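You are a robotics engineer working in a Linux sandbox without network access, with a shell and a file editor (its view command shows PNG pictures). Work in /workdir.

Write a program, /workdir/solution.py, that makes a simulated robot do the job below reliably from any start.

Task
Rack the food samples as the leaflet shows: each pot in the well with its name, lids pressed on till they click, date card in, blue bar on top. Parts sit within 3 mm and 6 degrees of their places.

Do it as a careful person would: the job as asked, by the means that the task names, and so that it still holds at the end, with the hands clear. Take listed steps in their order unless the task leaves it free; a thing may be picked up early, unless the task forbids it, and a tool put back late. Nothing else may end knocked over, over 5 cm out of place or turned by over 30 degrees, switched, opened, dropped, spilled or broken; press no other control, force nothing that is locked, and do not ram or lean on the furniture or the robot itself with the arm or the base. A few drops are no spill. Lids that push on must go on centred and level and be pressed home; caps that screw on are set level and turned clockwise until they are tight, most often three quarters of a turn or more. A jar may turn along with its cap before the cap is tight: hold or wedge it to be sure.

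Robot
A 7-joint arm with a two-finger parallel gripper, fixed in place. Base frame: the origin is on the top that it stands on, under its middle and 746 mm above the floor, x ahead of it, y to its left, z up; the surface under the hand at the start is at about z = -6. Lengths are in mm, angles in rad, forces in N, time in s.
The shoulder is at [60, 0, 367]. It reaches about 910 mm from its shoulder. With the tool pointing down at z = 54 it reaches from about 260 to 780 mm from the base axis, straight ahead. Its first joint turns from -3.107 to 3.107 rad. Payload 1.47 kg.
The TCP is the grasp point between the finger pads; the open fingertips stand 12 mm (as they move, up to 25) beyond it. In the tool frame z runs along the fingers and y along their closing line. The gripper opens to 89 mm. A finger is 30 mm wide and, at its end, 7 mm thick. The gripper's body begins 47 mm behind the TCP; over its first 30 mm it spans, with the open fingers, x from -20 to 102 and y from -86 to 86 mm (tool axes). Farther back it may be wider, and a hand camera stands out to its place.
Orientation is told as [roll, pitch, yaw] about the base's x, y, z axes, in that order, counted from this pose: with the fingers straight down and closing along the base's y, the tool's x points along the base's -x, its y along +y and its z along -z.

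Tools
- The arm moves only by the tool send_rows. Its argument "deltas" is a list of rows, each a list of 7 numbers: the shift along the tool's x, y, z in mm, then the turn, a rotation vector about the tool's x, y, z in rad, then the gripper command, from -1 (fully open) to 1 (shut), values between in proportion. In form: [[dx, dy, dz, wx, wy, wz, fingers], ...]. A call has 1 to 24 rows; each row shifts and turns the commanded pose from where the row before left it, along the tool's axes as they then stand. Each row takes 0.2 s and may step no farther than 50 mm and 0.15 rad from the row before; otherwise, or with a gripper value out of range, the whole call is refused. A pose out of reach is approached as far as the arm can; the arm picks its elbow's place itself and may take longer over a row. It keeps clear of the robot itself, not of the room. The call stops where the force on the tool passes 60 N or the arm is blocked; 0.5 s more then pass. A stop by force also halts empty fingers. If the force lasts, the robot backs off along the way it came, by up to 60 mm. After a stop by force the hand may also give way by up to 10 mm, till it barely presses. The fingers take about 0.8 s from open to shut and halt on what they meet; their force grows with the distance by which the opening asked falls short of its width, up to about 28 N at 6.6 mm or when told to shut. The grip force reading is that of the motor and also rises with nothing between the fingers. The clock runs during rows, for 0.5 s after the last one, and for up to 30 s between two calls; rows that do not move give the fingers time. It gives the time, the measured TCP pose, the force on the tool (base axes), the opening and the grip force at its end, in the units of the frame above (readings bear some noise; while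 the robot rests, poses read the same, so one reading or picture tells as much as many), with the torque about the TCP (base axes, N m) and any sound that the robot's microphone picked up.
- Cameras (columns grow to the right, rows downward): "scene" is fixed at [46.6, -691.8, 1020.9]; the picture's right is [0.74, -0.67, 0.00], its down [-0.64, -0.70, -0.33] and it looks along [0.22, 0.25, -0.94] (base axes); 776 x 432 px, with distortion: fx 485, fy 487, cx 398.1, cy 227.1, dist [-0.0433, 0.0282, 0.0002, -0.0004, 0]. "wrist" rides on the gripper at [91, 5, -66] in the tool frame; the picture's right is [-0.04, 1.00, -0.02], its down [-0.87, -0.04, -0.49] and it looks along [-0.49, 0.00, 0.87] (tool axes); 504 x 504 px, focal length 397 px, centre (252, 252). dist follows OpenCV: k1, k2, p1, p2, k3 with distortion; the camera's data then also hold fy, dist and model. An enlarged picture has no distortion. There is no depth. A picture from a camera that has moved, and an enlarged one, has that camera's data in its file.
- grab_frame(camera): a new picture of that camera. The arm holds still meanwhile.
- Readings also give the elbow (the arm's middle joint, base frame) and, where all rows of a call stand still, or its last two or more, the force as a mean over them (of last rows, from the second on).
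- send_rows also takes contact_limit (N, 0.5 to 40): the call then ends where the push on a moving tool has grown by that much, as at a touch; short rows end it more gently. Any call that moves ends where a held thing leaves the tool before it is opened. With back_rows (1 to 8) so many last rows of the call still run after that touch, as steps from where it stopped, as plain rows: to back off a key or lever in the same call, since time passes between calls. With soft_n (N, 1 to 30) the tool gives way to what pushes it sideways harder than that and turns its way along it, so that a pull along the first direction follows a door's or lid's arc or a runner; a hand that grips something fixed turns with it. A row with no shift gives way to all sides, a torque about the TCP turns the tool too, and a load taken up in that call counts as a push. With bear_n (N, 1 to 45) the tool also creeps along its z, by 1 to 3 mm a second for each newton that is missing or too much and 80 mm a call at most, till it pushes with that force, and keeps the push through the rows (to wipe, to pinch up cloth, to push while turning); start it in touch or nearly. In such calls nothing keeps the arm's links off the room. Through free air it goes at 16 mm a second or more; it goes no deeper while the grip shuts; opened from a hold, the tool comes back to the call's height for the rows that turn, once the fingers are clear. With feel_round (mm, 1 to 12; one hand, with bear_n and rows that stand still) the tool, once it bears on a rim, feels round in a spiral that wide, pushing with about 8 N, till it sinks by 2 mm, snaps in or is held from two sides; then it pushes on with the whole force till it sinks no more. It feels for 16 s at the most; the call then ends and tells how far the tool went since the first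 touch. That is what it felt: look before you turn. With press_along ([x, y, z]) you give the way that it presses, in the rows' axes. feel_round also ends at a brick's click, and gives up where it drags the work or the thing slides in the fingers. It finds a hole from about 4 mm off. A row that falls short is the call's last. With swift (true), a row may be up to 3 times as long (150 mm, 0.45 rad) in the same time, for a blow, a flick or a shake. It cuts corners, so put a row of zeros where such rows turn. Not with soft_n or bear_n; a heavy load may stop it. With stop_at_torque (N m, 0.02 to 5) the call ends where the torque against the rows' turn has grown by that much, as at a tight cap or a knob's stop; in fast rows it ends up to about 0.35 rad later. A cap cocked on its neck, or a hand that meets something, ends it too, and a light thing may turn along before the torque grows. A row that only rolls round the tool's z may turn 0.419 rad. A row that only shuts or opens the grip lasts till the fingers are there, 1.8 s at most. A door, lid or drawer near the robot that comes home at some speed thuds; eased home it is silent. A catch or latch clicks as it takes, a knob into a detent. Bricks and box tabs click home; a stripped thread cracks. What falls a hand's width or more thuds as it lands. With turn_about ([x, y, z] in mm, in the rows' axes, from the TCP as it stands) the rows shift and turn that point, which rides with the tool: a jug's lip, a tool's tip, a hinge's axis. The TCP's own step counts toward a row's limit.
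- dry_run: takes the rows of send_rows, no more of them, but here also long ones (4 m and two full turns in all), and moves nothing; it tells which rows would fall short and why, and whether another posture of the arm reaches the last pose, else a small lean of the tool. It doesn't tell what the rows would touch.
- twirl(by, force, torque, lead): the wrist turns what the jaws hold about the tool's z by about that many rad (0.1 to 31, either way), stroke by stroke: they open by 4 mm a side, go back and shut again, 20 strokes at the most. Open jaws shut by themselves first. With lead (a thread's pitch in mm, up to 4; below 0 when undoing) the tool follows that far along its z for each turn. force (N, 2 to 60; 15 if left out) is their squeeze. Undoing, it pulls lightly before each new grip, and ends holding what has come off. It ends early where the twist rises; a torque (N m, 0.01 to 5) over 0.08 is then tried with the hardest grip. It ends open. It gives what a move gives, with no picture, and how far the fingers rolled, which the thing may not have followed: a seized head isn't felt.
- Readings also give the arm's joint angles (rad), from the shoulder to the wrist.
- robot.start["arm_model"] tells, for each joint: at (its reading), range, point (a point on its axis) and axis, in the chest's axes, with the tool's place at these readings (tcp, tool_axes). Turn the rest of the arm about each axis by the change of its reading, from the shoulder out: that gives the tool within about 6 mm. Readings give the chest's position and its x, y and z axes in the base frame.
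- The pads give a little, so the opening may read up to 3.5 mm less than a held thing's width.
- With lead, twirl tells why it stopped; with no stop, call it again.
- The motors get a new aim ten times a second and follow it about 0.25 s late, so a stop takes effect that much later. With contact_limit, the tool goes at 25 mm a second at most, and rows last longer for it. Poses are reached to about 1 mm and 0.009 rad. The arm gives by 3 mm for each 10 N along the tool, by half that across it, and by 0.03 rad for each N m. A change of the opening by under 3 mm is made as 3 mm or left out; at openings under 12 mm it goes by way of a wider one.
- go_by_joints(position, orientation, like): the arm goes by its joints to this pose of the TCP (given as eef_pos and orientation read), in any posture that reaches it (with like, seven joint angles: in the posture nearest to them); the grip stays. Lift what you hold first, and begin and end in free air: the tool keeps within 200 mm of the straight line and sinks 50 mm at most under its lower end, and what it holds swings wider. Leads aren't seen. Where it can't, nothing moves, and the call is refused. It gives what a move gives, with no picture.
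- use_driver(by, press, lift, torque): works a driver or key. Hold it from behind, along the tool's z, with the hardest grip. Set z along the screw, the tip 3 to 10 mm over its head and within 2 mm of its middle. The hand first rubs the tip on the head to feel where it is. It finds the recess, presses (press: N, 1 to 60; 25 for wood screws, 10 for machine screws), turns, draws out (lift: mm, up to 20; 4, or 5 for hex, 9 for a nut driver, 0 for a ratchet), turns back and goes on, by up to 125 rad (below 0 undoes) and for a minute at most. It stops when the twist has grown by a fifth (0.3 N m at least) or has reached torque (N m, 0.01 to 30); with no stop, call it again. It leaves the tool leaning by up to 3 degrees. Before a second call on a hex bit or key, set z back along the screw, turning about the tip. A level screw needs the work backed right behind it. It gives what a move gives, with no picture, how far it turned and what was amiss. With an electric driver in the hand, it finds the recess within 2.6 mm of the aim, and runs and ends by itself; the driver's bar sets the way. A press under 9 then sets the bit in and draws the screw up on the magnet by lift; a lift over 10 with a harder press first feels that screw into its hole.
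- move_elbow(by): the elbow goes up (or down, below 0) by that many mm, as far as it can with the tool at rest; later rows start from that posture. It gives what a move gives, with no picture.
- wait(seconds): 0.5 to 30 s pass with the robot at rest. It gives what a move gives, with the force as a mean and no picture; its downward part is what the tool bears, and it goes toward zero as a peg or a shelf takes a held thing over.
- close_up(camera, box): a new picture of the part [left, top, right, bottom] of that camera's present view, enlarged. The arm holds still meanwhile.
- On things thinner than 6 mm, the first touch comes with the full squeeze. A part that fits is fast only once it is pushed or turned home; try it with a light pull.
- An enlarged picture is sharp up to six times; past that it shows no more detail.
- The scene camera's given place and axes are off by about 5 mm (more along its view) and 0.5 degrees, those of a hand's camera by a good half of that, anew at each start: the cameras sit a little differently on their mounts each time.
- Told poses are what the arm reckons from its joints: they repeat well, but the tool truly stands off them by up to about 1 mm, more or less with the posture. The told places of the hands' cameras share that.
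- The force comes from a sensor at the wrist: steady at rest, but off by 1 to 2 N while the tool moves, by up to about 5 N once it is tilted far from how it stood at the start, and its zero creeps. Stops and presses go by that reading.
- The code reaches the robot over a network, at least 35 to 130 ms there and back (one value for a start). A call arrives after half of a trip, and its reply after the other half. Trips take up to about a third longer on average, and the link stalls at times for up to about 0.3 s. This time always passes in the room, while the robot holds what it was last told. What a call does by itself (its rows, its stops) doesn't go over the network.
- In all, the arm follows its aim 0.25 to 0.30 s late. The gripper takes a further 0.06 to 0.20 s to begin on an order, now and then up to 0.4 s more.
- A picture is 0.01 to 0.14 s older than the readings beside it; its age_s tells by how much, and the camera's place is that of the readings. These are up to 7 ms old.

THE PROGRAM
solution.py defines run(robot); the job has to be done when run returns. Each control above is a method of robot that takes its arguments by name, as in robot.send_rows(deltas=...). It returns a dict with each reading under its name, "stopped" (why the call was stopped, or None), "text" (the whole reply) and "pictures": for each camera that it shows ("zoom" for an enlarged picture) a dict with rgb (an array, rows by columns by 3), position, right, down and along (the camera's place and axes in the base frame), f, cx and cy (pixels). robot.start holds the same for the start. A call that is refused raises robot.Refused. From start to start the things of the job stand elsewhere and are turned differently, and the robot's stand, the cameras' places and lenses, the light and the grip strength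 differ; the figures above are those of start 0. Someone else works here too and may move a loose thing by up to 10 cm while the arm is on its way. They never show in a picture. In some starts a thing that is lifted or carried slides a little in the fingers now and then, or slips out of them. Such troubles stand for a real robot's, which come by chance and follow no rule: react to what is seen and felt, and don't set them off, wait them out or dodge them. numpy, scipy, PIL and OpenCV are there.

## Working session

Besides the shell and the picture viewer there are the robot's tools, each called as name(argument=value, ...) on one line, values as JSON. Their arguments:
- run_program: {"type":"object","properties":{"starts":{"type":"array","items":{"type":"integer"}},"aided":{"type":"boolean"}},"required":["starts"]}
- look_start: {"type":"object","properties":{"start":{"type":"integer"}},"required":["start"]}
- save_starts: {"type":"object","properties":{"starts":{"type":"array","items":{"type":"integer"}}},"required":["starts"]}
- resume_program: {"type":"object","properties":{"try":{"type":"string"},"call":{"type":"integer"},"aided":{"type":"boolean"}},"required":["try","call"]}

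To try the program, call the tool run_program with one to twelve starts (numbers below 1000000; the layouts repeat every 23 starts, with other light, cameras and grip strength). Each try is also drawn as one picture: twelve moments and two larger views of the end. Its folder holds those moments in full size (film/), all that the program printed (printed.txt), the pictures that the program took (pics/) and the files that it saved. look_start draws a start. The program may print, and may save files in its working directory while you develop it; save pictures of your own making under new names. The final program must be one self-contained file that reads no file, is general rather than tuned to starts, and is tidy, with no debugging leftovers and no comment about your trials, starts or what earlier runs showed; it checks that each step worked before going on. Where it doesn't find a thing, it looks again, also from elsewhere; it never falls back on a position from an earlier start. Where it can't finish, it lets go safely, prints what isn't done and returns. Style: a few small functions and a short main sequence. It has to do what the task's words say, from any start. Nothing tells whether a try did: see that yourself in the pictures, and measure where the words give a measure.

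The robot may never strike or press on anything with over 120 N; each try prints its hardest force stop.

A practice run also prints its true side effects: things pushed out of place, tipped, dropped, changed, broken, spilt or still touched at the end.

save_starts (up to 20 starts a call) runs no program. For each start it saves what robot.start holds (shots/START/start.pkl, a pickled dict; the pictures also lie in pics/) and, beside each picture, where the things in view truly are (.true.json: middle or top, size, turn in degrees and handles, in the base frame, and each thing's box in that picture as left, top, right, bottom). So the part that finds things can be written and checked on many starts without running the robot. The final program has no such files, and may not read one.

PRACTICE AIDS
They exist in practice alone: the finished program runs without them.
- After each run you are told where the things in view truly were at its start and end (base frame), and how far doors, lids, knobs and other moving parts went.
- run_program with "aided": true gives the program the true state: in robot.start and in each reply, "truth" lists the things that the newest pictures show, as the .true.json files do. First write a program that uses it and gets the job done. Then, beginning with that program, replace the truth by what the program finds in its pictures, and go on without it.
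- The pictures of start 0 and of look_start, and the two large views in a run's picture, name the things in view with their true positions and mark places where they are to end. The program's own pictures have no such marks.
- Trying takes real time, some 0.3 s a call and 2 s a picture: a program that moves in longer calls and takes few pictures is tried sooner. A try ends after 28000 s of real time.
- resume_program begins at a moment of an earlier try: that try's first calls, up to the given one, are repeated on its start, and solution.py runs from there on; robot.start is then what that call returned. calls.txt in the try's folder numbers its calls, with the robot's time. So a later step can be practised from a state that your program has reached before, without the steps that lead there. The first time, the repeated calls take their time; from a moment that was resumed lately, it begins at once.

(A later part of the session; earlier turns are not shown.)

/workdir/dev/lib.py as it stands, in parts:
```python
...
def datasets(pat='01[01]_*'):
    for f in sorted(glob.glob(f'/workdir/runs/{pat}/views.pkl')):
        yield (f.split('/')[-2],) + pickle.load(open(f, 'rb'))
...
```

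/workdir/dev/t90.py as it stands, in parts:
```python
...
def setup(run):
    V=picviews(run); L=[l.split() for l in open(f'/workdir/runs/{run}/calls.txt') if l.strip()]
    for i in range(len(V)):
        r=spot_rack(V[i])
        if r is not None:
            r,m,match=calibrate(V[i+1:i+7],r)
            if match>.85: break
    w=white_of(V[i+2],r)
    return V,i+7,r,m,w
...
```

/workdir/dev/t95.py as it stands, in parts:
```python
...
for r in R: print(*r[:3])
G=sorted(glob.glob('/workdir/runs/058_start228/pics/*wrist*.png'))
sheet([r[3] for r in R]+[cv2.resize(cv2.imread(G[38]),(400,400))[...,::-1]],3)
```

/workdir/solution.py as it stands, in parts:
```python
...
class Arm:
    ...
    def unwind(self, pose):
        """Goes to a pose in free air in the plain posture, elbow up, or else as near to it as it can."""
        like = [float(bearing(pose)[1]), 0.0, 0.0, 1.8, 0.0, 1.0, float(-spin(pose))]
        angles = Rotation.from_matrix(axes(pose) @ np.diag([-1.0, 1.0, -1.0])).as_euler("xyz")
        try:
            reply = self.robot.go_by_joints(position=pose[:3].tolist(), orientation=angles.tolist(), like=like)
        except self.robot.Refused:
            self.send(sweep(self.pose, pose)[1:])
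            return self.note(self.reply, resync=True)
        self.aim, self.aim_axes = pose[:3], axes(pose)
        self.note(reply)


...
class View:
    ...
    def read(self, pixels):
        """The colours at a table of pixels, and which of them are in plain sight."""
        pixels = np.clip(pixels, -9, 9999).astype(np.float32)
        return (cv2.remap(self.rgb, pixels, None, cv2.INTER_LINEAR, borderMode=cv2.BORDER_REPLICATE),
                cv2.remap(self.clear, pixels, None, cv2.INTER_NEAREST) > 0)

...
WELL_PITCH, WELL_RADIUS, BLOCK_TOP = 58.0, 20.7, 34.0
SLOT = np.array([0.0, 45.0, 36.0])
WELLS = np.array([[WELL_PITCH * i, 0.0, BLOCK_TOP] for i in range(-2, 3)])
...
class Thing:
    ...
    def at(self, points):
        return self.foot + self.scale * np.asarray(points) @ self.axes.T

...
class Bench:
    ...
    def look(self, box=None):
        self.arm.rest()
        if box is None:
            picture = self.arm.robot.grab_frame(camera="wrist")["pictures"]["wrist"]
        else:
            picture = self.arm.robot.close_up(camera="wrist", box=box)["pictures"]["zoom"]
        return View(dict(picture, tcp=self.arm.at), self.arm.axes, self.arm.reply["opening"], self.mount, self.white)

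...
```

run_program(starts=[228,236,237,238,239,240,241,242,243,244,245,246])

```text
start 228: the program ran to its end; ended at 541 s after 371 calls; force stops 0; side effects: none; picture: runs/059_start228/film.png
truly, at the start (base frame, mm): sample rack middle [141.0, -383.0, 41.0], turned -95.0 degrees; stew sample pot middle [304.0, -363.0, 25.0], turned 144.0 degrees; rice sample pot middle [-32.0, -338.0, 25.0], turned -26.0 degrees; peas sample pot middle [257.0, -64.0, 25.0], turned -39.0 degrees; beetroot sample pot middle [153.0, 24.0, 25.0], turned 83.0 degrees; custard sample pot middle [306.0, -244.0, 25.0], turned 88.0 degrees; date card middle [282.0, -516.0, 55.0], turned -116.0 degrees; keeper bar middle [38.0, -354.0, 13.0], turned -92.0 degrees; pot lid middle [-90.0, -530.0, 5.0], turned 101.0 degrees; pot lid middle [154.0, -624.0, 5.0], turned 57.0 degrees; pot lid middle [-47.0, -687.0, 5.0], turned 87.0 degrees; pot lid middle [126.0, -710.0, 5.0], turned -144.0 degrees; pot lid middle [52.0, -596.0, 5.0], turned -63.0 degrees; leaflet middle [458.0, -261.0, 125.0], turned -88.0 degrees; card stand middle [284.0, -517.0, 10.0], turned -116.0 degrees
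truly, at the end (base frame, mm): sample rack middle [141.0, -383.0, 41.0], turned -95.0 degrees; date card middle [185.0, -387.0, 62.0], turned -95.0 degrees; keeper bar middle [142.0, -384.0, 80.0], turned -95.0 degrees; pot lid middle [143.0, -385.0, 59.0], turned 111.0 degrees; pot lid middle [138.0, -440.0, 59.0], turned 36.0 degrees; pot lid middle [153.0, -274.0, 59.0], turned 97.0 degrees; pot lid middle [148.0, -330.0, 59.0], turned -149.0 degrees; pot lid middle [133.0, -494.0, 59.0], turned -68.0 degrees; card stand middle [284.0, -517.0, 10.0], turned -116.0 degrees; leaflet middle [458.0, -261.0, 125.0], turned -88.0 degrees

start 236: the program ran to its end; ended at 545 s after 345 calls; force stops 0; side effects: none; picture: runs/059_start236/film.png
truly, at the start (base frame, mm): sample rack middle [237.0, -252.0, 44.0], turned -96.0 degrees; stew sample pot middle [426.0, -89.0, 28.0], turned 170.0 degrees; rice sample pot middle [478.0, -8.0, 28.0], turned 13.0 degrees; peas sample pot middle [424.0, 86.0, 28.0], turned -63.0 degrees; date card middle [346.0, -331.0, 59.0], turned -84.0 degrees; keeper bar middle [131.0, -202.0, 15.0], turned -104.0 degrees; pot lid middle [81.0, -449.0, 6.0], turned -81.0 degrees; pot lid middle [151.0, -478.0, 6.0], turned 0.0 degrees; pot lid middle [-10.0, -569.0, 6.0], turned -121.0 degrees; pot lid middle [51.0, -266.0, 6.0], turned 68.0 degrees; pot lid middle [340.0, -465.0, 6.0], turned 144.0 degrees; card stand middle [343.0, -332.0, 12.0], turned -84.0 degrees; leaflet middle [544.0, -320.0, 134.0], turned -105.0 degrees
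truly, at the end (base frame, mm): sample rack middle [237.0, -252.0, 44.0], turned -96.0 degrees; stew sample pot middle [253.0, -136.0, 39.0], turned 60.0 degrees; rice sample pot middle [247.0, -195.0, 39.0], turned -83.0 degrees; peas sample pot middle [239.0, -253.0, 39.0], turned -174.0 degrees; beetroot sample pot middle [233.0, -310.0, 39.0], turned 156.0 degrees; custard sample pot middle [226.0, -368.0, 39.0], turned 90.0 degrees; date card middle [285.0, -257.0, 66.0], turned -96.0 degrees; keeper bar middle [240.0, -253.0, 86.0], turned -96.0 degrees; pot lid middle [233.0, -310.0, 63.0], turned -87.0 degrees; pot lid middle [253.0, -136.0, 63.0], turned -36.0 degrees; pot lid middle [247.0, -195.0, 63.0], turned -128.0 degrees; pot lid middle [226.0, -368.0, 63.0], turned -15.0 degrees; pot lid middle [239.0, -253.0, 63.0], turned 107.0 degrees; card stand middle [343.0, -332.0, 12.0], turned -84.0 degrees; leaflet middle [544.0, -320.0, 134.0], turned -105.0 degrees

start 237: the program ran to its end; ended at 563 s after 371 calls; force stops 0; side effects: none; picture: runs/059_start237/film.png
truly, at the start (base frame, mm): sample rack middle [419.0, 34.0, 39.0], turned -33.0 degrees; stew sample pot middle [519.0, 120.0, 24.0], turned -141.0 degrees; rice sample pot middle [298.0, -169.0, 24.0], turned 15.0 degrees; peas sample pot middle [254.0, 366.0, 24.0], turned 156.0 degrees; beetroot sample pot middle [394.0, 310.0, 24.0], turned 80.0 degrees; custard sample pot middle [442.0, 198.0, 24.0], turned -75.0 degrees; date card middle [637.0, -42.0, 53.0], turned -39.0 degrees; keeper bar middle [364.0, -66.0, 13.0], turned -39.0 degrees; pot lid middle [542.0, -207.0, 4.0], turned -55.0 degrees; pot lid middle [413.0, -226.0, 4.0], turned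 55.0 degrees; pot lid middle [500.0, -275.0, 4.0], turned 60.0 degrees; pot lid middle [651.0, -127.0, 4.0], turned -98.0 degrees; pot lid middle [629.0, -258.0, 4.0], turned -101.0 degrees; leaflet middle [704.0, 190.0, 121.0], turned -38.0 degrees; card stand middle [638.0, -40.0, 9.0], turned -39.0 degrees
truly, at the end (base frame, mm): sample rack middle [419.0, 34.0, 39.0], turned -33.0 degrees; date card middle [441.0, 68.0, 59.0], turned -33.0 degrees; keeper bar middle [419.0, 35.0, 77.0], turned -33.0 degrees; pot lid middle [464.0, 7.0, 56.0], turned -59.0 degrees; pot lid middle [419.0, 36.0, 56.0], turned 52.0 degrees; pot lid middle [331.0, 95.0, 56.0], turned 117.0 degrees; pot lid middle [374.0, 65.0, 56.0], turned -102.0 degrees; pot lid middle [509.0, -22.0, 56.0], turned -105.0 degrees; card stand middle [638.0, -40.0, 9.0], turned -39.0 degrees; leaflet middle [704.0, 190.0, 121.0], turned -38.0 degrees

start 238: the program ran to its end; ended at 692 s after 459 calls; force stops 0; side effects: none; picture: runs/059_start238/film.png
truly, at the start (base frame, mm): sample rack middle [212.0, -384.0, 41.0], turned -92.0 degrees; stew sample pot middle [316.0, -280.0, 25.0], turned -164.0 degrees; rice sample pot middle [349.0, -50.0, 25.0], turned -113.0 degrees; peas sample pot middle [245.0, -121.0, 25.0], turned -75.0 degrees; beetroot sample pot middle [16.0, -421.0, 25.0], turned -119.0 degrees; custard sample pot middle [232.0, -61.0, 25.0], turned 145.0 degrees; date card middle [393.0, -532.0, 55.0], turned -63.0 degrees; keeper bar middle [107.0, -392.0, 14.0], turned -87.0 degrees; pot lid middle [102.0, -612.0, 5.0], turned -141.0 degrees; pot lid middle [175.0, -708.0, 5.0], turned -41.0 degrees; pot lid middle [37.0, -539.0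, 5.0], turned 47.0 degrees; pot lid middle [241.0, -726.0, 5.0], turned -167.0 degrees; pot lid middle [353.0, -672.0, 5.0], turned 23.0 degrees
truly, at the end (base frame, mm): sample rack middle [212.0, -384.0, 41.0], turned -92.0 degrees; stew sample pot middle [217.0, -272.0, 36.0], turned 149.0 degrees; rice sample pot middle [215.0, -327.0, 36.0], turned 140.0 degrees; peas sample pot middle [213.0, -383.0, 36.0], turned -138.0 degrees; beetroot sample pot middle [211.0, -438.0, 36.0], turned -123.0 degrees; custard sample pot middle [210.0, -493.0, 36.0], turned 36.0 degrees; date card middle [257.0, -385.0, 62.0], turned -92.0 degrees; keeper bar middle [213.0, -384.0, 80.0], turned -92.0 degrees; pot lid middle [211.0, -438.0, 59.0], turned -142.0 degrees; pot lid middle [215.0, -327.0, 59.0], turned -58.0 degrees; pot lid middle [213.0, -383.0, 59.0], turned 90.0 degrees; pot lid middle [217.0, -272.0, 59.0], turned 161.0 degrees; pot lid middle [210.0, -493.0, 59.0], turned 34.0 degrees; leaflet middle [514.0, -275.0, 125.0], turned -81.0 degrees; card stand middle [390.0, -533.0, 10.0], turned -63.0 degrees

start 239: the program ran to its end; ended at 1053 s after 694 calls; force stops 0; side effects: none; picture: runs/059_start239/film.png
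truly, at the start (base frame, mm): sample rack middle [343.0, 279.0, 34.0], turned -15.0 degrees; stew sample pot middle [195.0, 538.0, 18.0], turned -163.0 degrees; rice sample pot middle [336.0, 44.0, 18.0], turned -120.0 degrees; peas sample pot middle [7.0, 343.0, 18.0], turned 178.0 degrees; beetroot sample pot middle [71.0, 392.0, 18.0], turned 177.0 degrees; custard sample pot middle [229.0, 451.0, 18.0], turned 119.0 degrees; date card middle [514.0, 376.0, 48.0], turned -32.0 degrees; keeper bar middle [340.0, 145.0, 6.0], turned -24.0 degrees; pot lid middle [567.0, -22.0, -3.0], turned -71.0 degrees; pot lid middle [673.0, 104.0, -3.0], turned -28.0 degrees; pot lid middle [545.0, 45.0, -3.0], turned -159.0 degrees; pot lid middle [799.0, 209.0, -3.0], turned -177.0 degrees; pot lid middle [689.0, 248.0, -3.0], turned 179.0 degrees
truly, at the end (base frame, mm): sample rack middle [343.0, 279.0, 34.0], turned -15.0 degrees; stew sample pot middle [233.0, 309.0, 29.0], turned 122.0 degrees; rice sample pot middle [290.0, 296.0, 29.0], turned -151.0 degrees; peas sample pot middle [343.0, 280.0, 29.0], turned 151.0 degrees; date card middle [354.0, 324.0, 55.0], turned -15.0 degrees; keeper bar middle [344.0, 281.0, 74.0], turned -15.0 degrees; pot lid middle [290.0, 296.0, 52.0], turned -39.0 degrees; pot lid middle [398.0, 267.0, 52.0], turned -58.0 degrees; pot lid middle [343.0, 280.0, 52.0], turned -175.0 degrees; pot lid middle [453.0, 252.0, 52.0], turned 151.0 degrees; pot lid middle [233.0, 309.0, 52.0], turned 150.0 degrees; card stand middle [513.0, 374.0, 2.0], turned -32.0 degrees; leaflet middle [536.0, 557.0, 121.0], turned -1.0 degrees

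start 240: the program ran to its end; ended at 760 s after 529 calls; force stops 0; side effects: none; picture: runs/059_start240/film.png
truly, at the start (base frame, mm): sample rack middle [466.0, -204.0, 35.0], turned -49.0 degrees; stew sample pot middle [286.0, 156.0, 19.0], turned 114.0 degrees; peas sample pot middle [278.0, -342.0, 19.0], turned 35.0 degrees; beetroot sample pot middle [195.0, -83.0, 19.0], turned -177.0 degrees; custard sample pot middle [179.0, -282.0, 19.0], turned -48.0 degrees; date card middle [656.0, -199.0, 48.0], turned -67.0 degrees; keeper bar middle [343.0, -263.0, 8.0], turned -42.0 degrees; pot lid middle [658.0, -423.0, 0.0], turned -50.0 degrees; pot lid middle [361.0, -379.0, 0.0], turned 57.0 degrees; pot lid middle [584.0, -115.0, 0.0], turned 169.0 degrees; pot lid middle [506.0, -548.0, 0.0], turned 149.0 degrees; pot lid middle [632.0, -488.0, 0.0], turned 151.0 degrees; card stand middle [654.0, -200.0, 5.0], turned -67.0 degrees; leaflet middle [618.0, 67.0, 117.0], turned -39.0 degrees
truly, at the end (base frame, mm): sample rack middle [466.0, -204.0, 35.0], turned -49.0 degrees; beetroot sample pot middle [503.0, -244.0, 30.0], turned 165.0 degrees; custard sample pot middle [539.0, -284.0, 30.0], turned -39.0 degrees; date card middle [499.0, -175.0, 55.0], turned -49.0 degrees; keeper bar middle [468.0, -203.0, 73.0], turned -49.0 degrees; pot lid middle [503.0, -244.0, 52.0], turned -9.0 degrees; pot lid middle [468.0, -204.0, 52.0], turned 113.0 degrees; pot lid middle [433.0, -162.0, 52.0], turned 115.0 degrees; pot lid middle [397.0, -119.0, 52.0], turned 145.0 degrees; pot lid middle [539.0, -284.0, 52.0], turned 132.0 degrees; leaflet middle [618.0, 67.0, 117.0], turned -39.0 degrees; card stand middle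 [654.0, -200.0, 5.0], turned -67.0 degrees

start 241: the program ran to its end; ended at 520 s after 354 calls; force stops 0; side effects: none; picture: runs/059_start241/film.png
truly, at the start (base frame, mm): sample rack middle [448.0, 224.0, 38.0], turned 0.0 degrees; stew sample pot middle [231.0, 325.0, 21.0], turned 95.0 degrees; rice sample pot middle [218.0, 66.0, 21.0], turned 12.0 degrees; peas sample pot middle [76.0, 330.0, 21.0], turned 17.0 degrees; beetroot sample pot middle [112.0, 473.0, 21.0], turned -145.0 degrees; custard sample pot middle [345.0, 360.0, 21.0], turned 143.0 degrees; date card middle [495.0, 338.0, 54.0], turned 15.0 degrees; keeper bar middle [456.0, 115.0, 8.0], turned -5.0 degrees; pot lid middle [398.0, 13.0, -1.0], turned 139.0 degrees; pot lid middle [553.0, 1.0, -1.0], turned -138.0 degrees; pot lid middle [766.0, 54.0, -1.0], turned 124.0 degrees; pot lid middle [714.0, 248.0, -1.0], turned 158.0 degrees; pot lid middle [697.0, 78.0, -1.0], turned -124.0 degrees; card stand middle [495.0, 335.0, 5.0], turned 15.0 degrees; leaflet middle [453.0, 511.0, 130.0], turned -8.0 degrees
truly, at the end (base frame, mm): sample rack middle [448.0, 224.0, 38.0], turned 0.0 degrees; stew sample pot middle [329.0, 228.0, 33.0], turned 35.0 degrees; rice sample pot middle [389.0, 227.0, 33.0], turned -17.0 degrees; peas sample pot middle [449.0, 227.0, 33.0], turned -74.0 degrees; beetroot sample pot middle [509.0, 226.0, 33.0], turned 125.0 degrees; custard sample pot middle [570.0, 226.0, 33.0], turned 112.0 degrees; date card middle [448.0, 272.0, 61.0], turned 0.0 degrees; keeper bar middle [448.0, 225.0, 81.0], turned 0.0 degrees; pot lid middle [570.0, 226.0, 58.0], turned 139.0 degrees; pot lid middle [329.0, 228.0, 58.0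], turned -139.0 degrees; pot lid middle [389.0, 227.0, 58.0], turned 124.0 degrees; pot lid middle [509.0, 226.0, 58.0], turned 142.0 degrees; pot lid middle [449.0, 227.0, 58.0], turned -124.0 degrees; card stand middle [495.0, 335.0, 5.0], turned 15.0 degrees; leaflet middle [453.0, 511.0, 130.0], turned -8.0 degrees

start 242: the program ran to its end; ended at 547 s after 372 calls; force stops 0; side effects: none; picture: runs/059_start242/film.png
truly, at the start (base frame, mm): sample rack middle [294.0, 318.0, 41.0], turned -1.0 degrees; stew sample pot middle [-8.0, 273.0, 25.0], turned -145.0 degrees; rice sample pot middle [198.0, 451.0, 25.0], turned 133.0 degrees; peas sample pot middle [89.0, 424.0, 25.0], turned 167.0 degrees; beetroot sample pot middle [302.0, 77.0, 25.0], turned 88.0 degrees; custard sample pot middle [-66.0, 367.0, 25.0], turned -116.0 degrees; date card middle [358.0, 517.0, 54.0], turned 14.0 degrees; keeper bar middle [255.0, 193.0, 14.0], turned 14.0 degrees; pot lid middle [586.0, 272.0, 6.0], turned 141.0 degrees; pot lid middle [694.0, 245.0, 6.0], turned -151.0 degrees; pot lid middle [600.0, 187.0, 6.0], turned -68.0 degrees; pot lid middle [662.0, 357.0, 6.0], turned -161.0 degrees; pot lid middle [496.0, 540.0, 6.0], turned -41.0 degrees
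truly, at the end (base frame, mm): sample rack middle [294.0, 318.0, 41.0], turned -1.0 degrees; date card middle [294.0, 361.0, 61.0], turned 0.0 degrees; keeper bar middle [294.0, 319.0, 79.0], turned -1.0 degrees; pot lid middle [241.0, 320.0, 58.0], turned 81.0 degrees; pot lid middle [347.0, 319.0, 58.0], turned -167.0 degrees; pot lid middle [402.0, 318.0, 58.0], turned -83.0 degrees; pot lid middle [294.0, 321.0, 58.0], turned 168.0 degrees; pot lid middle [187.0, 320.0, 58.0], turned -86.0 degrees; card stand middle [357.0, 520.0, 11.0], turned 14.0 degrees; leaflet middle [210.0, 645.0, 123.0], turned 4.0 degrees

start 243: the program ran to its end; ended at 676 s after 460 calls; force stops 0; side effects: none; picture: runs/059_start243/film.png
truly, at the start (base frame, mm): sample rack middle [481.0, 11.0, 39.0], turned -51.0 degrees; stew sample pot middle [408.0, 307.0, 21.0], turned -55.0 degrees; rice sample pot middle [185.0, 322.0, 21.0], turned 177.0 degrees; peas sample pot middle [305.0, 201.0, 21.0], turned -57.0 degrees; beetroot sample pot middle [194.0, 146.0, 21.0], turned 23.0 degrees; date card middle [696.0, 35.0, 54.0], turned -35.0 degrees; keeper bar middle [349.0, -165.0, 8.0], turned -21.0 degrees; pot lid middle [797.0, -209.0, -1.0], turned -131.0 degrees; pot lid middle [515.0, -304.0, -1.0], turned -117.0 degrees; pot lid middle [558.0, 123.0, -1.0], turned -99.0 degrees; pot lid middle [659.0, -149.0, -1.0], turned 43.0 degrees; pot lid middle [846.0, -60.0, -1.0], turned -22.0 degrees; card stand middle [695.0, 33.0, 4.0], turned -35.0 degrees
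truly, at the end (base frame, mm): sample rack middle [481.0, 11.0, 39.0], turned -51.0 degrees; date card middle [519.0, 43.0, 62.0], turned -51.0 degrees; keeper bar middle [484.0, 12.0, 82.0], turned -51.0 degrees; pot lid middle [521.0, -36.0, 58.0], turned -167.0 degrees; pot lid middle [443.0, 59.0, 58.0], turned -123.0 degrees; pot lid middle [404.0, 107.0, 58.0], turned -164.0 degrees; pot lid middle [482.0, 12.0, 58.0], turned 36.0 degrees; pot lid middle [560.0, -84.0, 58.0], turned -28.0 degrees; card stand middle [695.0, 33.0, 4.0], turned -35.0 degrees; leaflet middle [739.0, 226.0, 133.0], turned -36.0 degrees

start 244: the program ran to its end; ended at 485 s after 334 calls; force stops 0; side effects: none; picture: runs/059_start244/film.png
truly, at the start (base frame, mm): sample rack middle [293.0, -312.0, 38.0], turned -89.0 degrees; stew sample pot middle [438.0, -221.0, 22.0], turned 104.0 degrees; rice sample pot middle [518.0, 15.0, 22.0], turned -86.0 degrees; peas sample pot middle [277.0, 141.0, 22.0], turned -96.0 degrees; beetroot sample pot middle [101.0, -150.0, 22.0], turned 148.0 degrees; custard sample pot middle [411.0, -19.0, 22.0], turned -134.0 degrees; date card middle [412.0, -468.0, 52.0], turned -107.0 degrees; keeper bar middle [194.0, -298.0, 10.0], turned -86.0 degrees; pot lid middle [93.0, -479.0, 1.0], turned 28.0 degrees; pot lid middle [268.0, -542.0, 1.0], turned 180.0 degrees; pot lid middle [142.0, -636.0, 1.0], turned -73.0 degrees; pot lid middle [260.0, -686.0, 1.0], turned 55.0 degrees; pot lid middle [443.0, -565.0, 1.0], turned -75.0 degrees; card stand middle [409.0, -467.0, 6.0], turned -107.0 degrees; leaflet middle [566.0, -320.0, 124.0], turned -96.0 degrees
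truly, at the end (base frame, mm): sample rack middle [293.0, -312.0, 38.0], turned -89.0 degrees; stew sample pot middle [293.0, -200.0, 33.0], turned 76.0 degrees; rice sample pot middle [294.0, -257.0, 33.0], turned -174.0 degrees; peas sample pot middle [294.0, -312.0, 33.0], turned 145.0 degrees; beetroot sample pot middle [296.0, -368.0, 33.0], turned 164.0 degrees; custard sample pot middle [296.0, -426.0, 33.0], turned 137.0 degrees; date card middle [338.0, -311.0, 59.0], turned -89.0 degrees; keeper bar middle [294.0, -312.0, 78.0], turned -89.0 degrees; pot lid middle [294.0, -312.0, 56.0], turned 29.0 degrees; pot lid middle [293.0, -200.0, 56.0], turned 166.0 degrees; pot lid middle [296.0, -426.0, 56.0], turned -72.0 degrees; pot lid middle [294.0, -257.0, 56.0], turned 41.0 degrees; pot lid middle [296.0, -368.0, 56.0], turned -59.0 degrees; card stand middle [409.0, -467.0, 6.0], turned -107.0 degrees; leaflet middle [566.0, -320.0, 124.0], turned -96.0 degrees

start 245: the program ran to its end; ended at 753 s after 477 calls; force stops 0; side effects: none; picture: runs/059_start245/film.png
truly, at the start (base frame, mm): sample rack middle [516.0, 282.0, 41.0], turned -121.0 degrees; stew sample pot middle [295.0, 287.0, 25.0], turned 45.0 degrees; rice sample pot middle [636.0, 247.0, 25.0], turned -176.0 degrees; peas sample pot middle [314.0, 460.0, 25.0], turned 96.0 degrees; beetroot sample pot middle [807.0, 401.0, 25.0], turned -8.0 degrees; custard sample pot middle [691.0, 503.0, 25.0], turned 134.0 degrees; date card middle [541.0, 64.0, 56.0], turned -103.0 degrees; keeper bar middle [411.0, 291.0, 13.0], turned -119.0 degrees; pot lid middle [320.0, 93.0, 4.0], turned -50.0 degrees; pot lid middle [331.0, -41.0, 4.0], turned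 26.0 degrees; pot lid middle [429.0, -102.0, 4.0], turned -49.0 degrees; pot lid middle [184.0, 269.0, 4.0], turned 0.0 degrees; pot lid middle [402.0, 35.0, 4.0], turned -43.0 degrees; card stand middle [544.0, 63.0, 10.0], turned -103.0 degrees; leaflet middle [719.0, 59.0, 128.0], turned -120.0 degrees
truly, at the end (base frame, mm): sample rack middle [516.0, 282.0, 41.0], turned -121.0 degrees; stew sample pot middle [576.0, 379.0, 36.0], turned 60.0 degrees; rice sample pot middle [546.0, 329.0, 36.0], turned -145.0 degrees; peas sample pot middle [517.0, 280.0, 36.0], turned 97.0 degrees; beetroot sample pot middle [487.0, 231.0, 36.0], turned 25.0 degrees; custard sample pot middle [457.0, 182.0, 36.0], turned 161.0 degrees; date card middle [555.0, 258.0, 63.0], turned -121.0 degrees; keeper bar middle [517.0, 281.0, 82.0], turned -121.0 degrees; pot lid middle [576.0, 379.0, 60.0], turned -50.0 degrees; pot lid middle [457.0, 182.0, 60.0], turned 99.0 degrees; pot lid middle [487.0, 231.0, 60.0], turned 25.0 degrees; pot lid middle [517.0, 280.0, 60.0], turned -10.0 degrees; pot lid middle [546.0, 329.0, 60.0], turned -17.0 degrees; card stand middle [544.0, 63.0, 10.0], turned -103.0 degrees; leaflet middle [719.0, 59.0, 128.0], turned -120.0 degrees

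start 246: the program ran to its end; ended at 636 s after 421 calls; force stops 0; side effects: none; picture: runs/059_start246/film.png
truly, at the start (base frame, mm): sample rack middle [335.0, 397.0, 41.0], turned 16.0 degrees; stew sample pot middle [368.0, 157.0, 23.0], turned 149.0 degrees; peas sample pot middle [379.0, 238.0, 23.0], turned -148.0 degrees; beetroot sample pot middle [236.0, 498.0, 23.0], turned 115.0 degrees; custard sample pot middle [-8.0, 452.0, 23.0], turned 125.0 degrees; date card middle [494.0, 569.0, 56.0], turned 14.0 degrees; keeper bar middle [375.0, 294.0, 10.0], turned 12.0 degrees; pot lid middle [521.0, 192.0, 0.0], turned -34.0 degrees; pot lid middle [611.0, 280.0, 0.0], turned 77.0 degrees; pot lid middle [318.0, 536.0, 0.0], turned -156.0 degrees; pot lid middle [681.0, 499.0, 0.0], turned 4.0 degrees; pot lid middle [731.0, 417.0, 0.0], turned -150.0 degrees
truly, at the end (base frame, mm): sample rack middle [335.0, 397.0, 41.0], turned 16.0 degrees; date card middle [320.0, 446.0, 64.0], turned 16.0 degrees; keeper bar middle [335.0, 398.0, 85.0], turned 16.0 degrees; pot lid middle [215.0, 365.0, 61.0], turned -47.0 degrees; pot lid middle [453.0, 432.0, 61.0], turned 80.0 degrees; pot lid middle [334.0, 398.0, 61.0], turned -110.0 degrees; pot lid middle [275.0, 383.0, 61.0], turned -25.0 degrees; pot lid middle [394.0, 415.0, 61.0], turned -179.0 degrees; leaflet middle [277.0, 694.0, 136.0], turned 14.0 degrees; card stand middle [495.0, 566.0, 6.0], turned 14.0 degrees
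```

```bash
cd /workdir/dev; python3 - <<'E'
from lib import *
D={228:((141,-383,-95),(185,-387),(142,-384),[(153,-274),(148,-330),(143,-385),(138,-440),(133,-494)]),
236:((237,-252,-96),(285,-257),(240,-253),[(253,-136),(247,-195),(239,-253),(233,-310),(226,-368)]),
237:((419,34,-33),(441,68),(419,35),[(331,95),(374,65),(419,36),(464,7),(509,-22)]),
238:((212,-384,-92),(257,-385),(213,-384),[(217,-272),(215,-327),(213,-383),(211,-438),(210,-493)]),
239:((343,279,-15),(354,324),(344,281),[(233,309),(290,296),(343,280),(398,267),(453,252)]),
240:((466,-204,-49),(499,-175),(468,-203),[(397,-119),(433,-162),(468,-204),(503,-244),(539,-284)]),
241:((448,224,0),(448,272),(448,225),[(329,228),(389,227),(449,227),(509,226),(570,226)]),
242:((294,318,-1),(294,361),(294,319),[(187,320),(241,320),(294,321),(347,319),(402,318)]),
243:((481,11,-51),(519,43),(484,12),[(404,107),(443,59),(482,12),(521,-36),(560,-84)]),
244:((293,-312,-89),(338,-311),(294,-312),[(293,-200),(294,-257),(294,-312),(296,-368),(296,-426)]),
245:((516,282,-121),(555,258),(517,281),[(576,379),(546,329),(517,280),(487,231),(457,182)]),
246:((335,397,16),(320,446),(335,398),[(215,365),(275,383),(334,398),(394,415),(453,432)])}
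for n,(r,c,b,l) in D.items():
    l=np.array(l,float); s=np.linalg.norm(l[4]-l[0])/4/WELL_PITCH; R=Thing('rack',np.r_[r[:2],0.],np.radians(r[2]),s); R.foot=R.at([0,1.8,0])
    f=lambda p,q:np.linalg.norm(R.at(q)[...,:2]-p,axis=-1).max().round(1)
    print(n,'lids',f(l,WELLS),'card',f(c,SLOT),'bar',f(b,WELLS[2]))
os.chdir('/workdir/runs')
def seq(d):
    L=[l.split() for l in open(d+'/calls.txt') if l.strip()]
    return ''.join({'grab_frame':'p','go_by_joints':'J','close_up':'Z'}.get(l[3],'') for l in L).replace('Jp','j')
T=[]
for d in sorted(glob.glob('059_*')):
    print(d[-3:],seq(d),repr(open(d+'/printed.txt').read()))
    f=sorted(glob.glob(d+'/pics/*wrist*.png'))[-1]; im=cv2.resize(cv2.imread(f),(330,330),interpolation=cv2.INTER_AREA)
    cv2.putText(im,d[-3:],(5,22),0,0.8,(0,0,255),2); T.append(im)
cv2.imwrite('/tmp/ends059.png',np.vstack([np.hstack(T[i:i+4]) for i in (0,4,8)]))
T=[]
for d in sorted(glob.glob('059_*')):
    F=sorted(glob.glob(d+'/pics/*.png')); Z=[i for i,f in enumerate(F) if 'zoom' in f]
    for z in Z[::4]:
        row=[]
        for i in (z-11,z-10,z-9,z,z+7):
            im=cv2.resize(cv2.imread(F[i]),(260,260),interpolation=cv2.INTER_AREA); cv2.putText(im,d[-3:]+' '+F[i].split('/')[-1][:3],(5,22),0,0.7,(0,0,255),2); row.append(im)
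        T.append(np.hstack(row))
cv2.imwrite('/tmp/lost059.png',np.vstack(T))
E
cmp ../solution.py ../runs/059_start246/solution.py && echo "final file = tested file"
```

```text
228 lids 1.9 card 0.4 bar 1.1
236 lids 2.3 card 1.1 bar 1.4
237 lids 1.7 card 2.5 bar 1.0
238 lids 1.9 card 0.7 bar 0.7
239 lids 1.5 card 1.1 bar 0.6
240 lids 2.1 card 0.2 bar 0.7
241 lids 2.6 card 0.6 bar 0.9
242 lids 1.6 card 0.8 bar 0.7
243 lids 1.4 card 1.0 bar 1.5
244 lids 1.5 card 0.6 bar 0.8
245 lids 1.8 card 0.8 bar 0.5
246 lids 1.2 card 1.6 bar 1.0
228 jjjjjjjjjjjjjjpppppppppppppppppppppppppppppppppjppppppppppppppjjppppppppppj ''
236 jjjjjjjjjjjjjjpppppppppppjppppppppppppppppppppppppjpppppppppjjppppppppppj ''
237 jjjjjjjjjjjjjjppppppppppppppppppppppppppjjjpppppppppppppppppppjjpppppppppj ''
238 jjjjjjjjjjjjjjpppppppppppppppppppppppppppppppppppjppppppppppppppppjjjjjjjjpppppppppj ''
239 jjjjpjjjjjpjjjjjppppppppppppjjjpjjjjpZjZjZjZjpjpjjjjpZjZjZjZjpjpjjjjpZjZjZjZjpjpjjjjpZjZjZjZjjjjjjpZjZjZjZjjppppppppppppppppjpppppppppppppppppppppjjppppppppppj ''
240 jjjjjjjjjjjjjjpppppjjjjjjjjjZpZjZjZjjppppppppppppppppppppppjpjjjppppppppppppppppppjjjjjjjjjZjZjZjZjppppjjppppppppppj ''
241 jjjjjjjjjjjjjjppppppppppppppppppppppppppppppppppppppppppppppjjppppppppppj ''
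242 jjjjjjjjjjjjjjjjjpppppppppppppppppppppppppjpppppppppppppppppppjjppppppppppj ''
243 jjjjjjjjjjjjjjjppppppppppppppppppjjppppppppppppppppppppppppppppppppppjjpppppppppppj ''
244 jjjjjjjjjjjjjjpppppppppppppppppppppppppppppppjppppppppppppppjjpppppppppj ''
245 jjjjjjjjjjjjjjpppppppppppppppppppppppppppppppppppjjjppppppppppppppppjjpppppppppppj ''
246 jjjjjjjjjjjjjjjpppppppppppppppppppppppppppppppppjppppppppppppppppjjppppppppppj ''
final file = tested file
```

View /tmp/ends059.png

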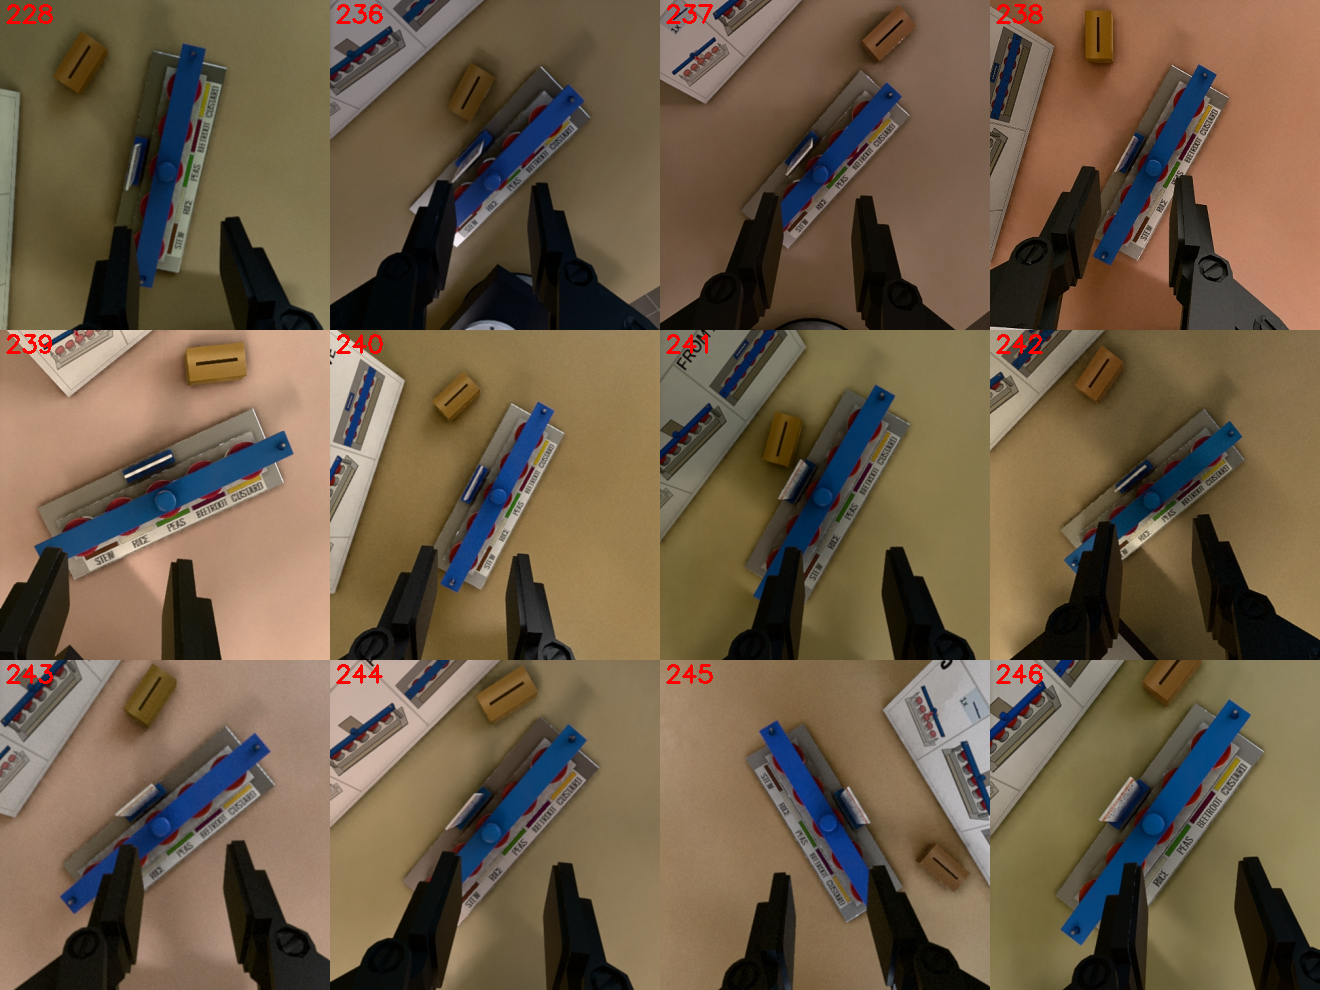

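View /tmp/lost059.png

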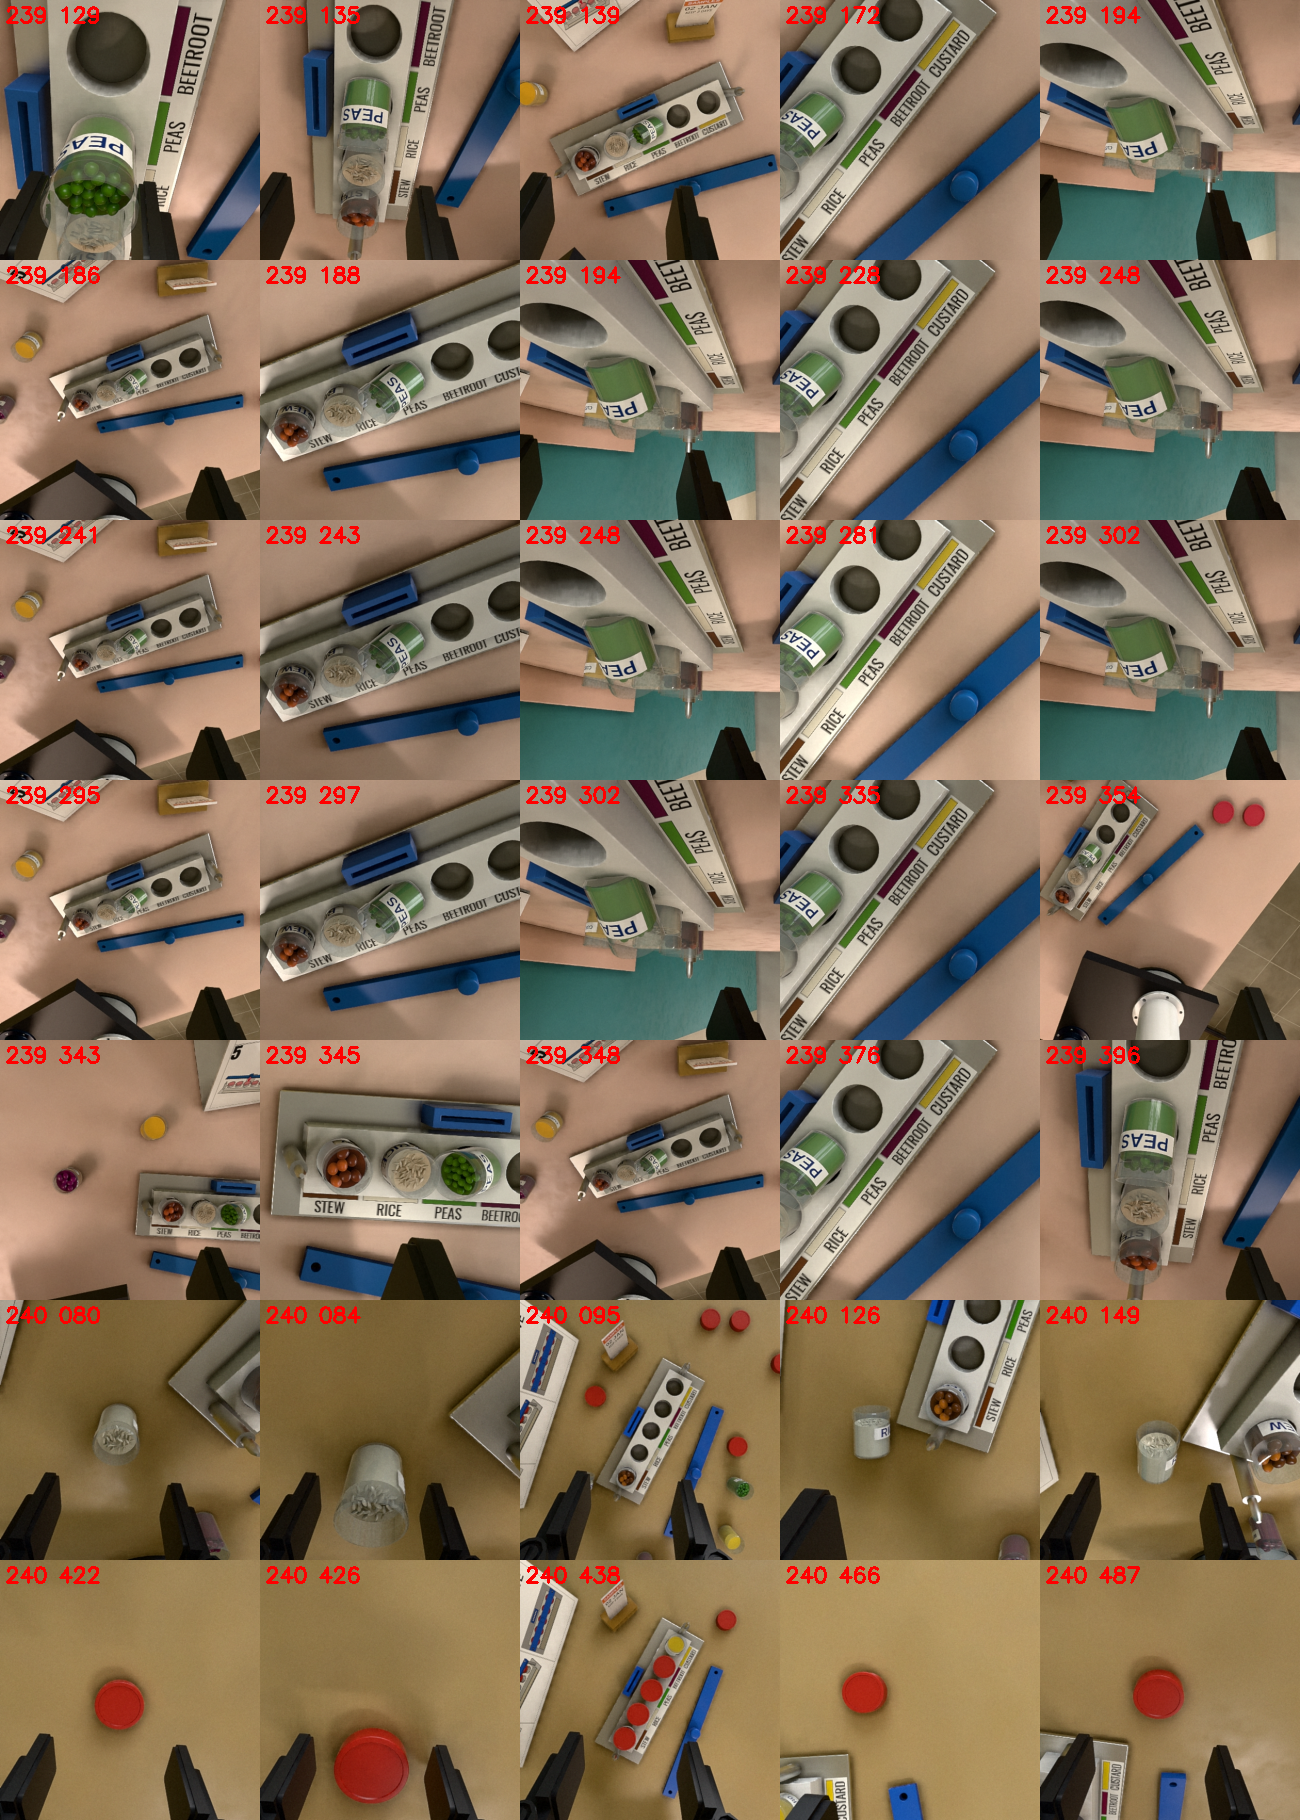

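```bash
cd /workdir/runs; python3 - <<'E'
import glob,cv2,numpy as np
T=[]
for n in (228,237,240,242,243,246):
    d=f'059_start{n}'; F=sorted(glob.glob(d+'/pics/*wrist*.png'))
    def red(f):
        im=cv2.imread(f).astype(int)[250:480,130:380]; return ((im[...,2]>2.5*im[...,1])&(im[...,2]>2.5*im[...,0])&(im[...,2]>70)).mean()
    i=next(i for i in range(32,len(F)) if red(F[i])>0.3)
    r=np.hstack([cv2.resize(cv2.imread(F[k]),(250,250),interpolation=cv2.INTER_AREA) for k in (i-3,i-2,i+2)]); cv2.putText(r,str(n),(5,22),0,0.7,(0,0,255),2); T.append(r)
cv2.imwrite('/tmp/order059.png',np.vstack([np.hstack(T[i:i+2]) for i in (0,2,4)]))
E
grep -c 'DEV\|pickle\|open(' /workdir/solution.py
```

```text
0
```

View /tmp/order059.png

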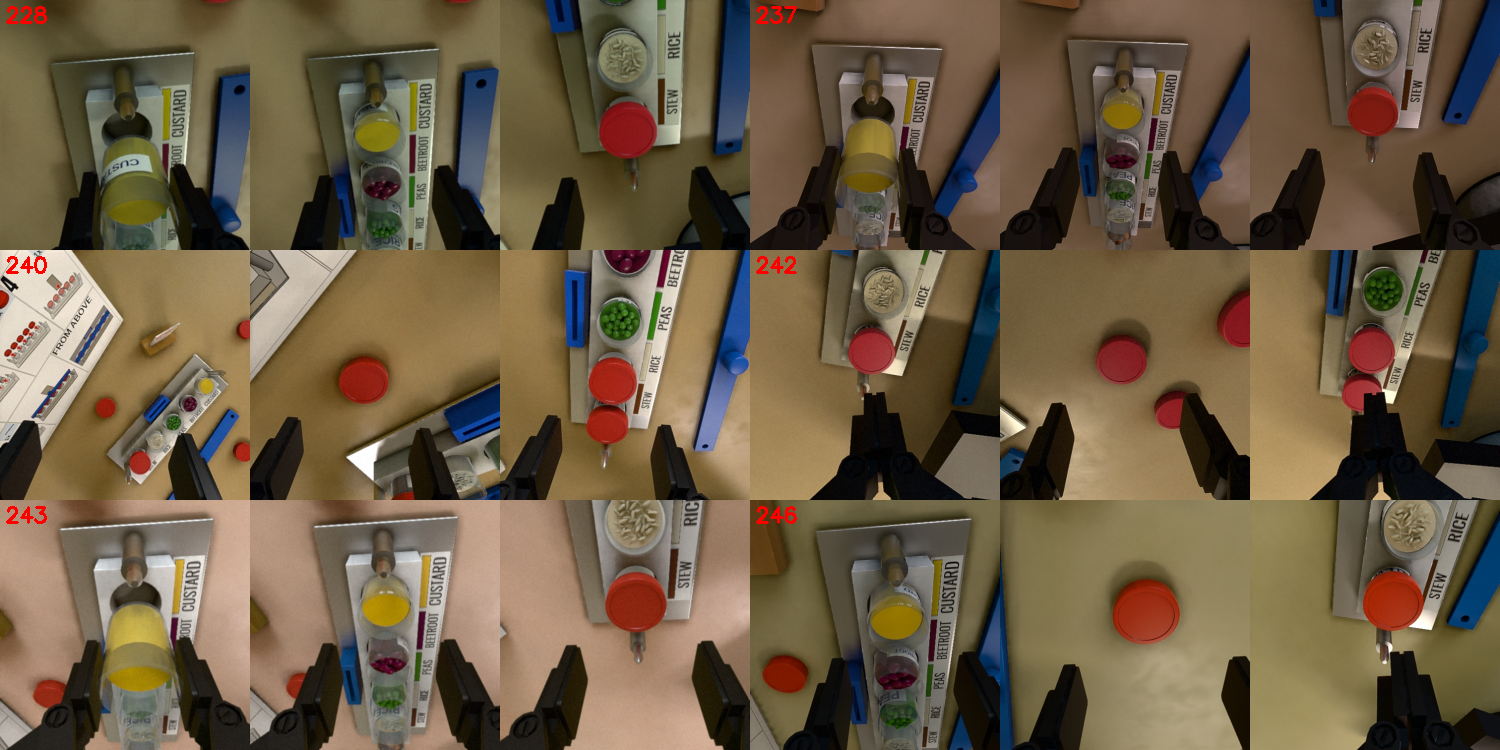

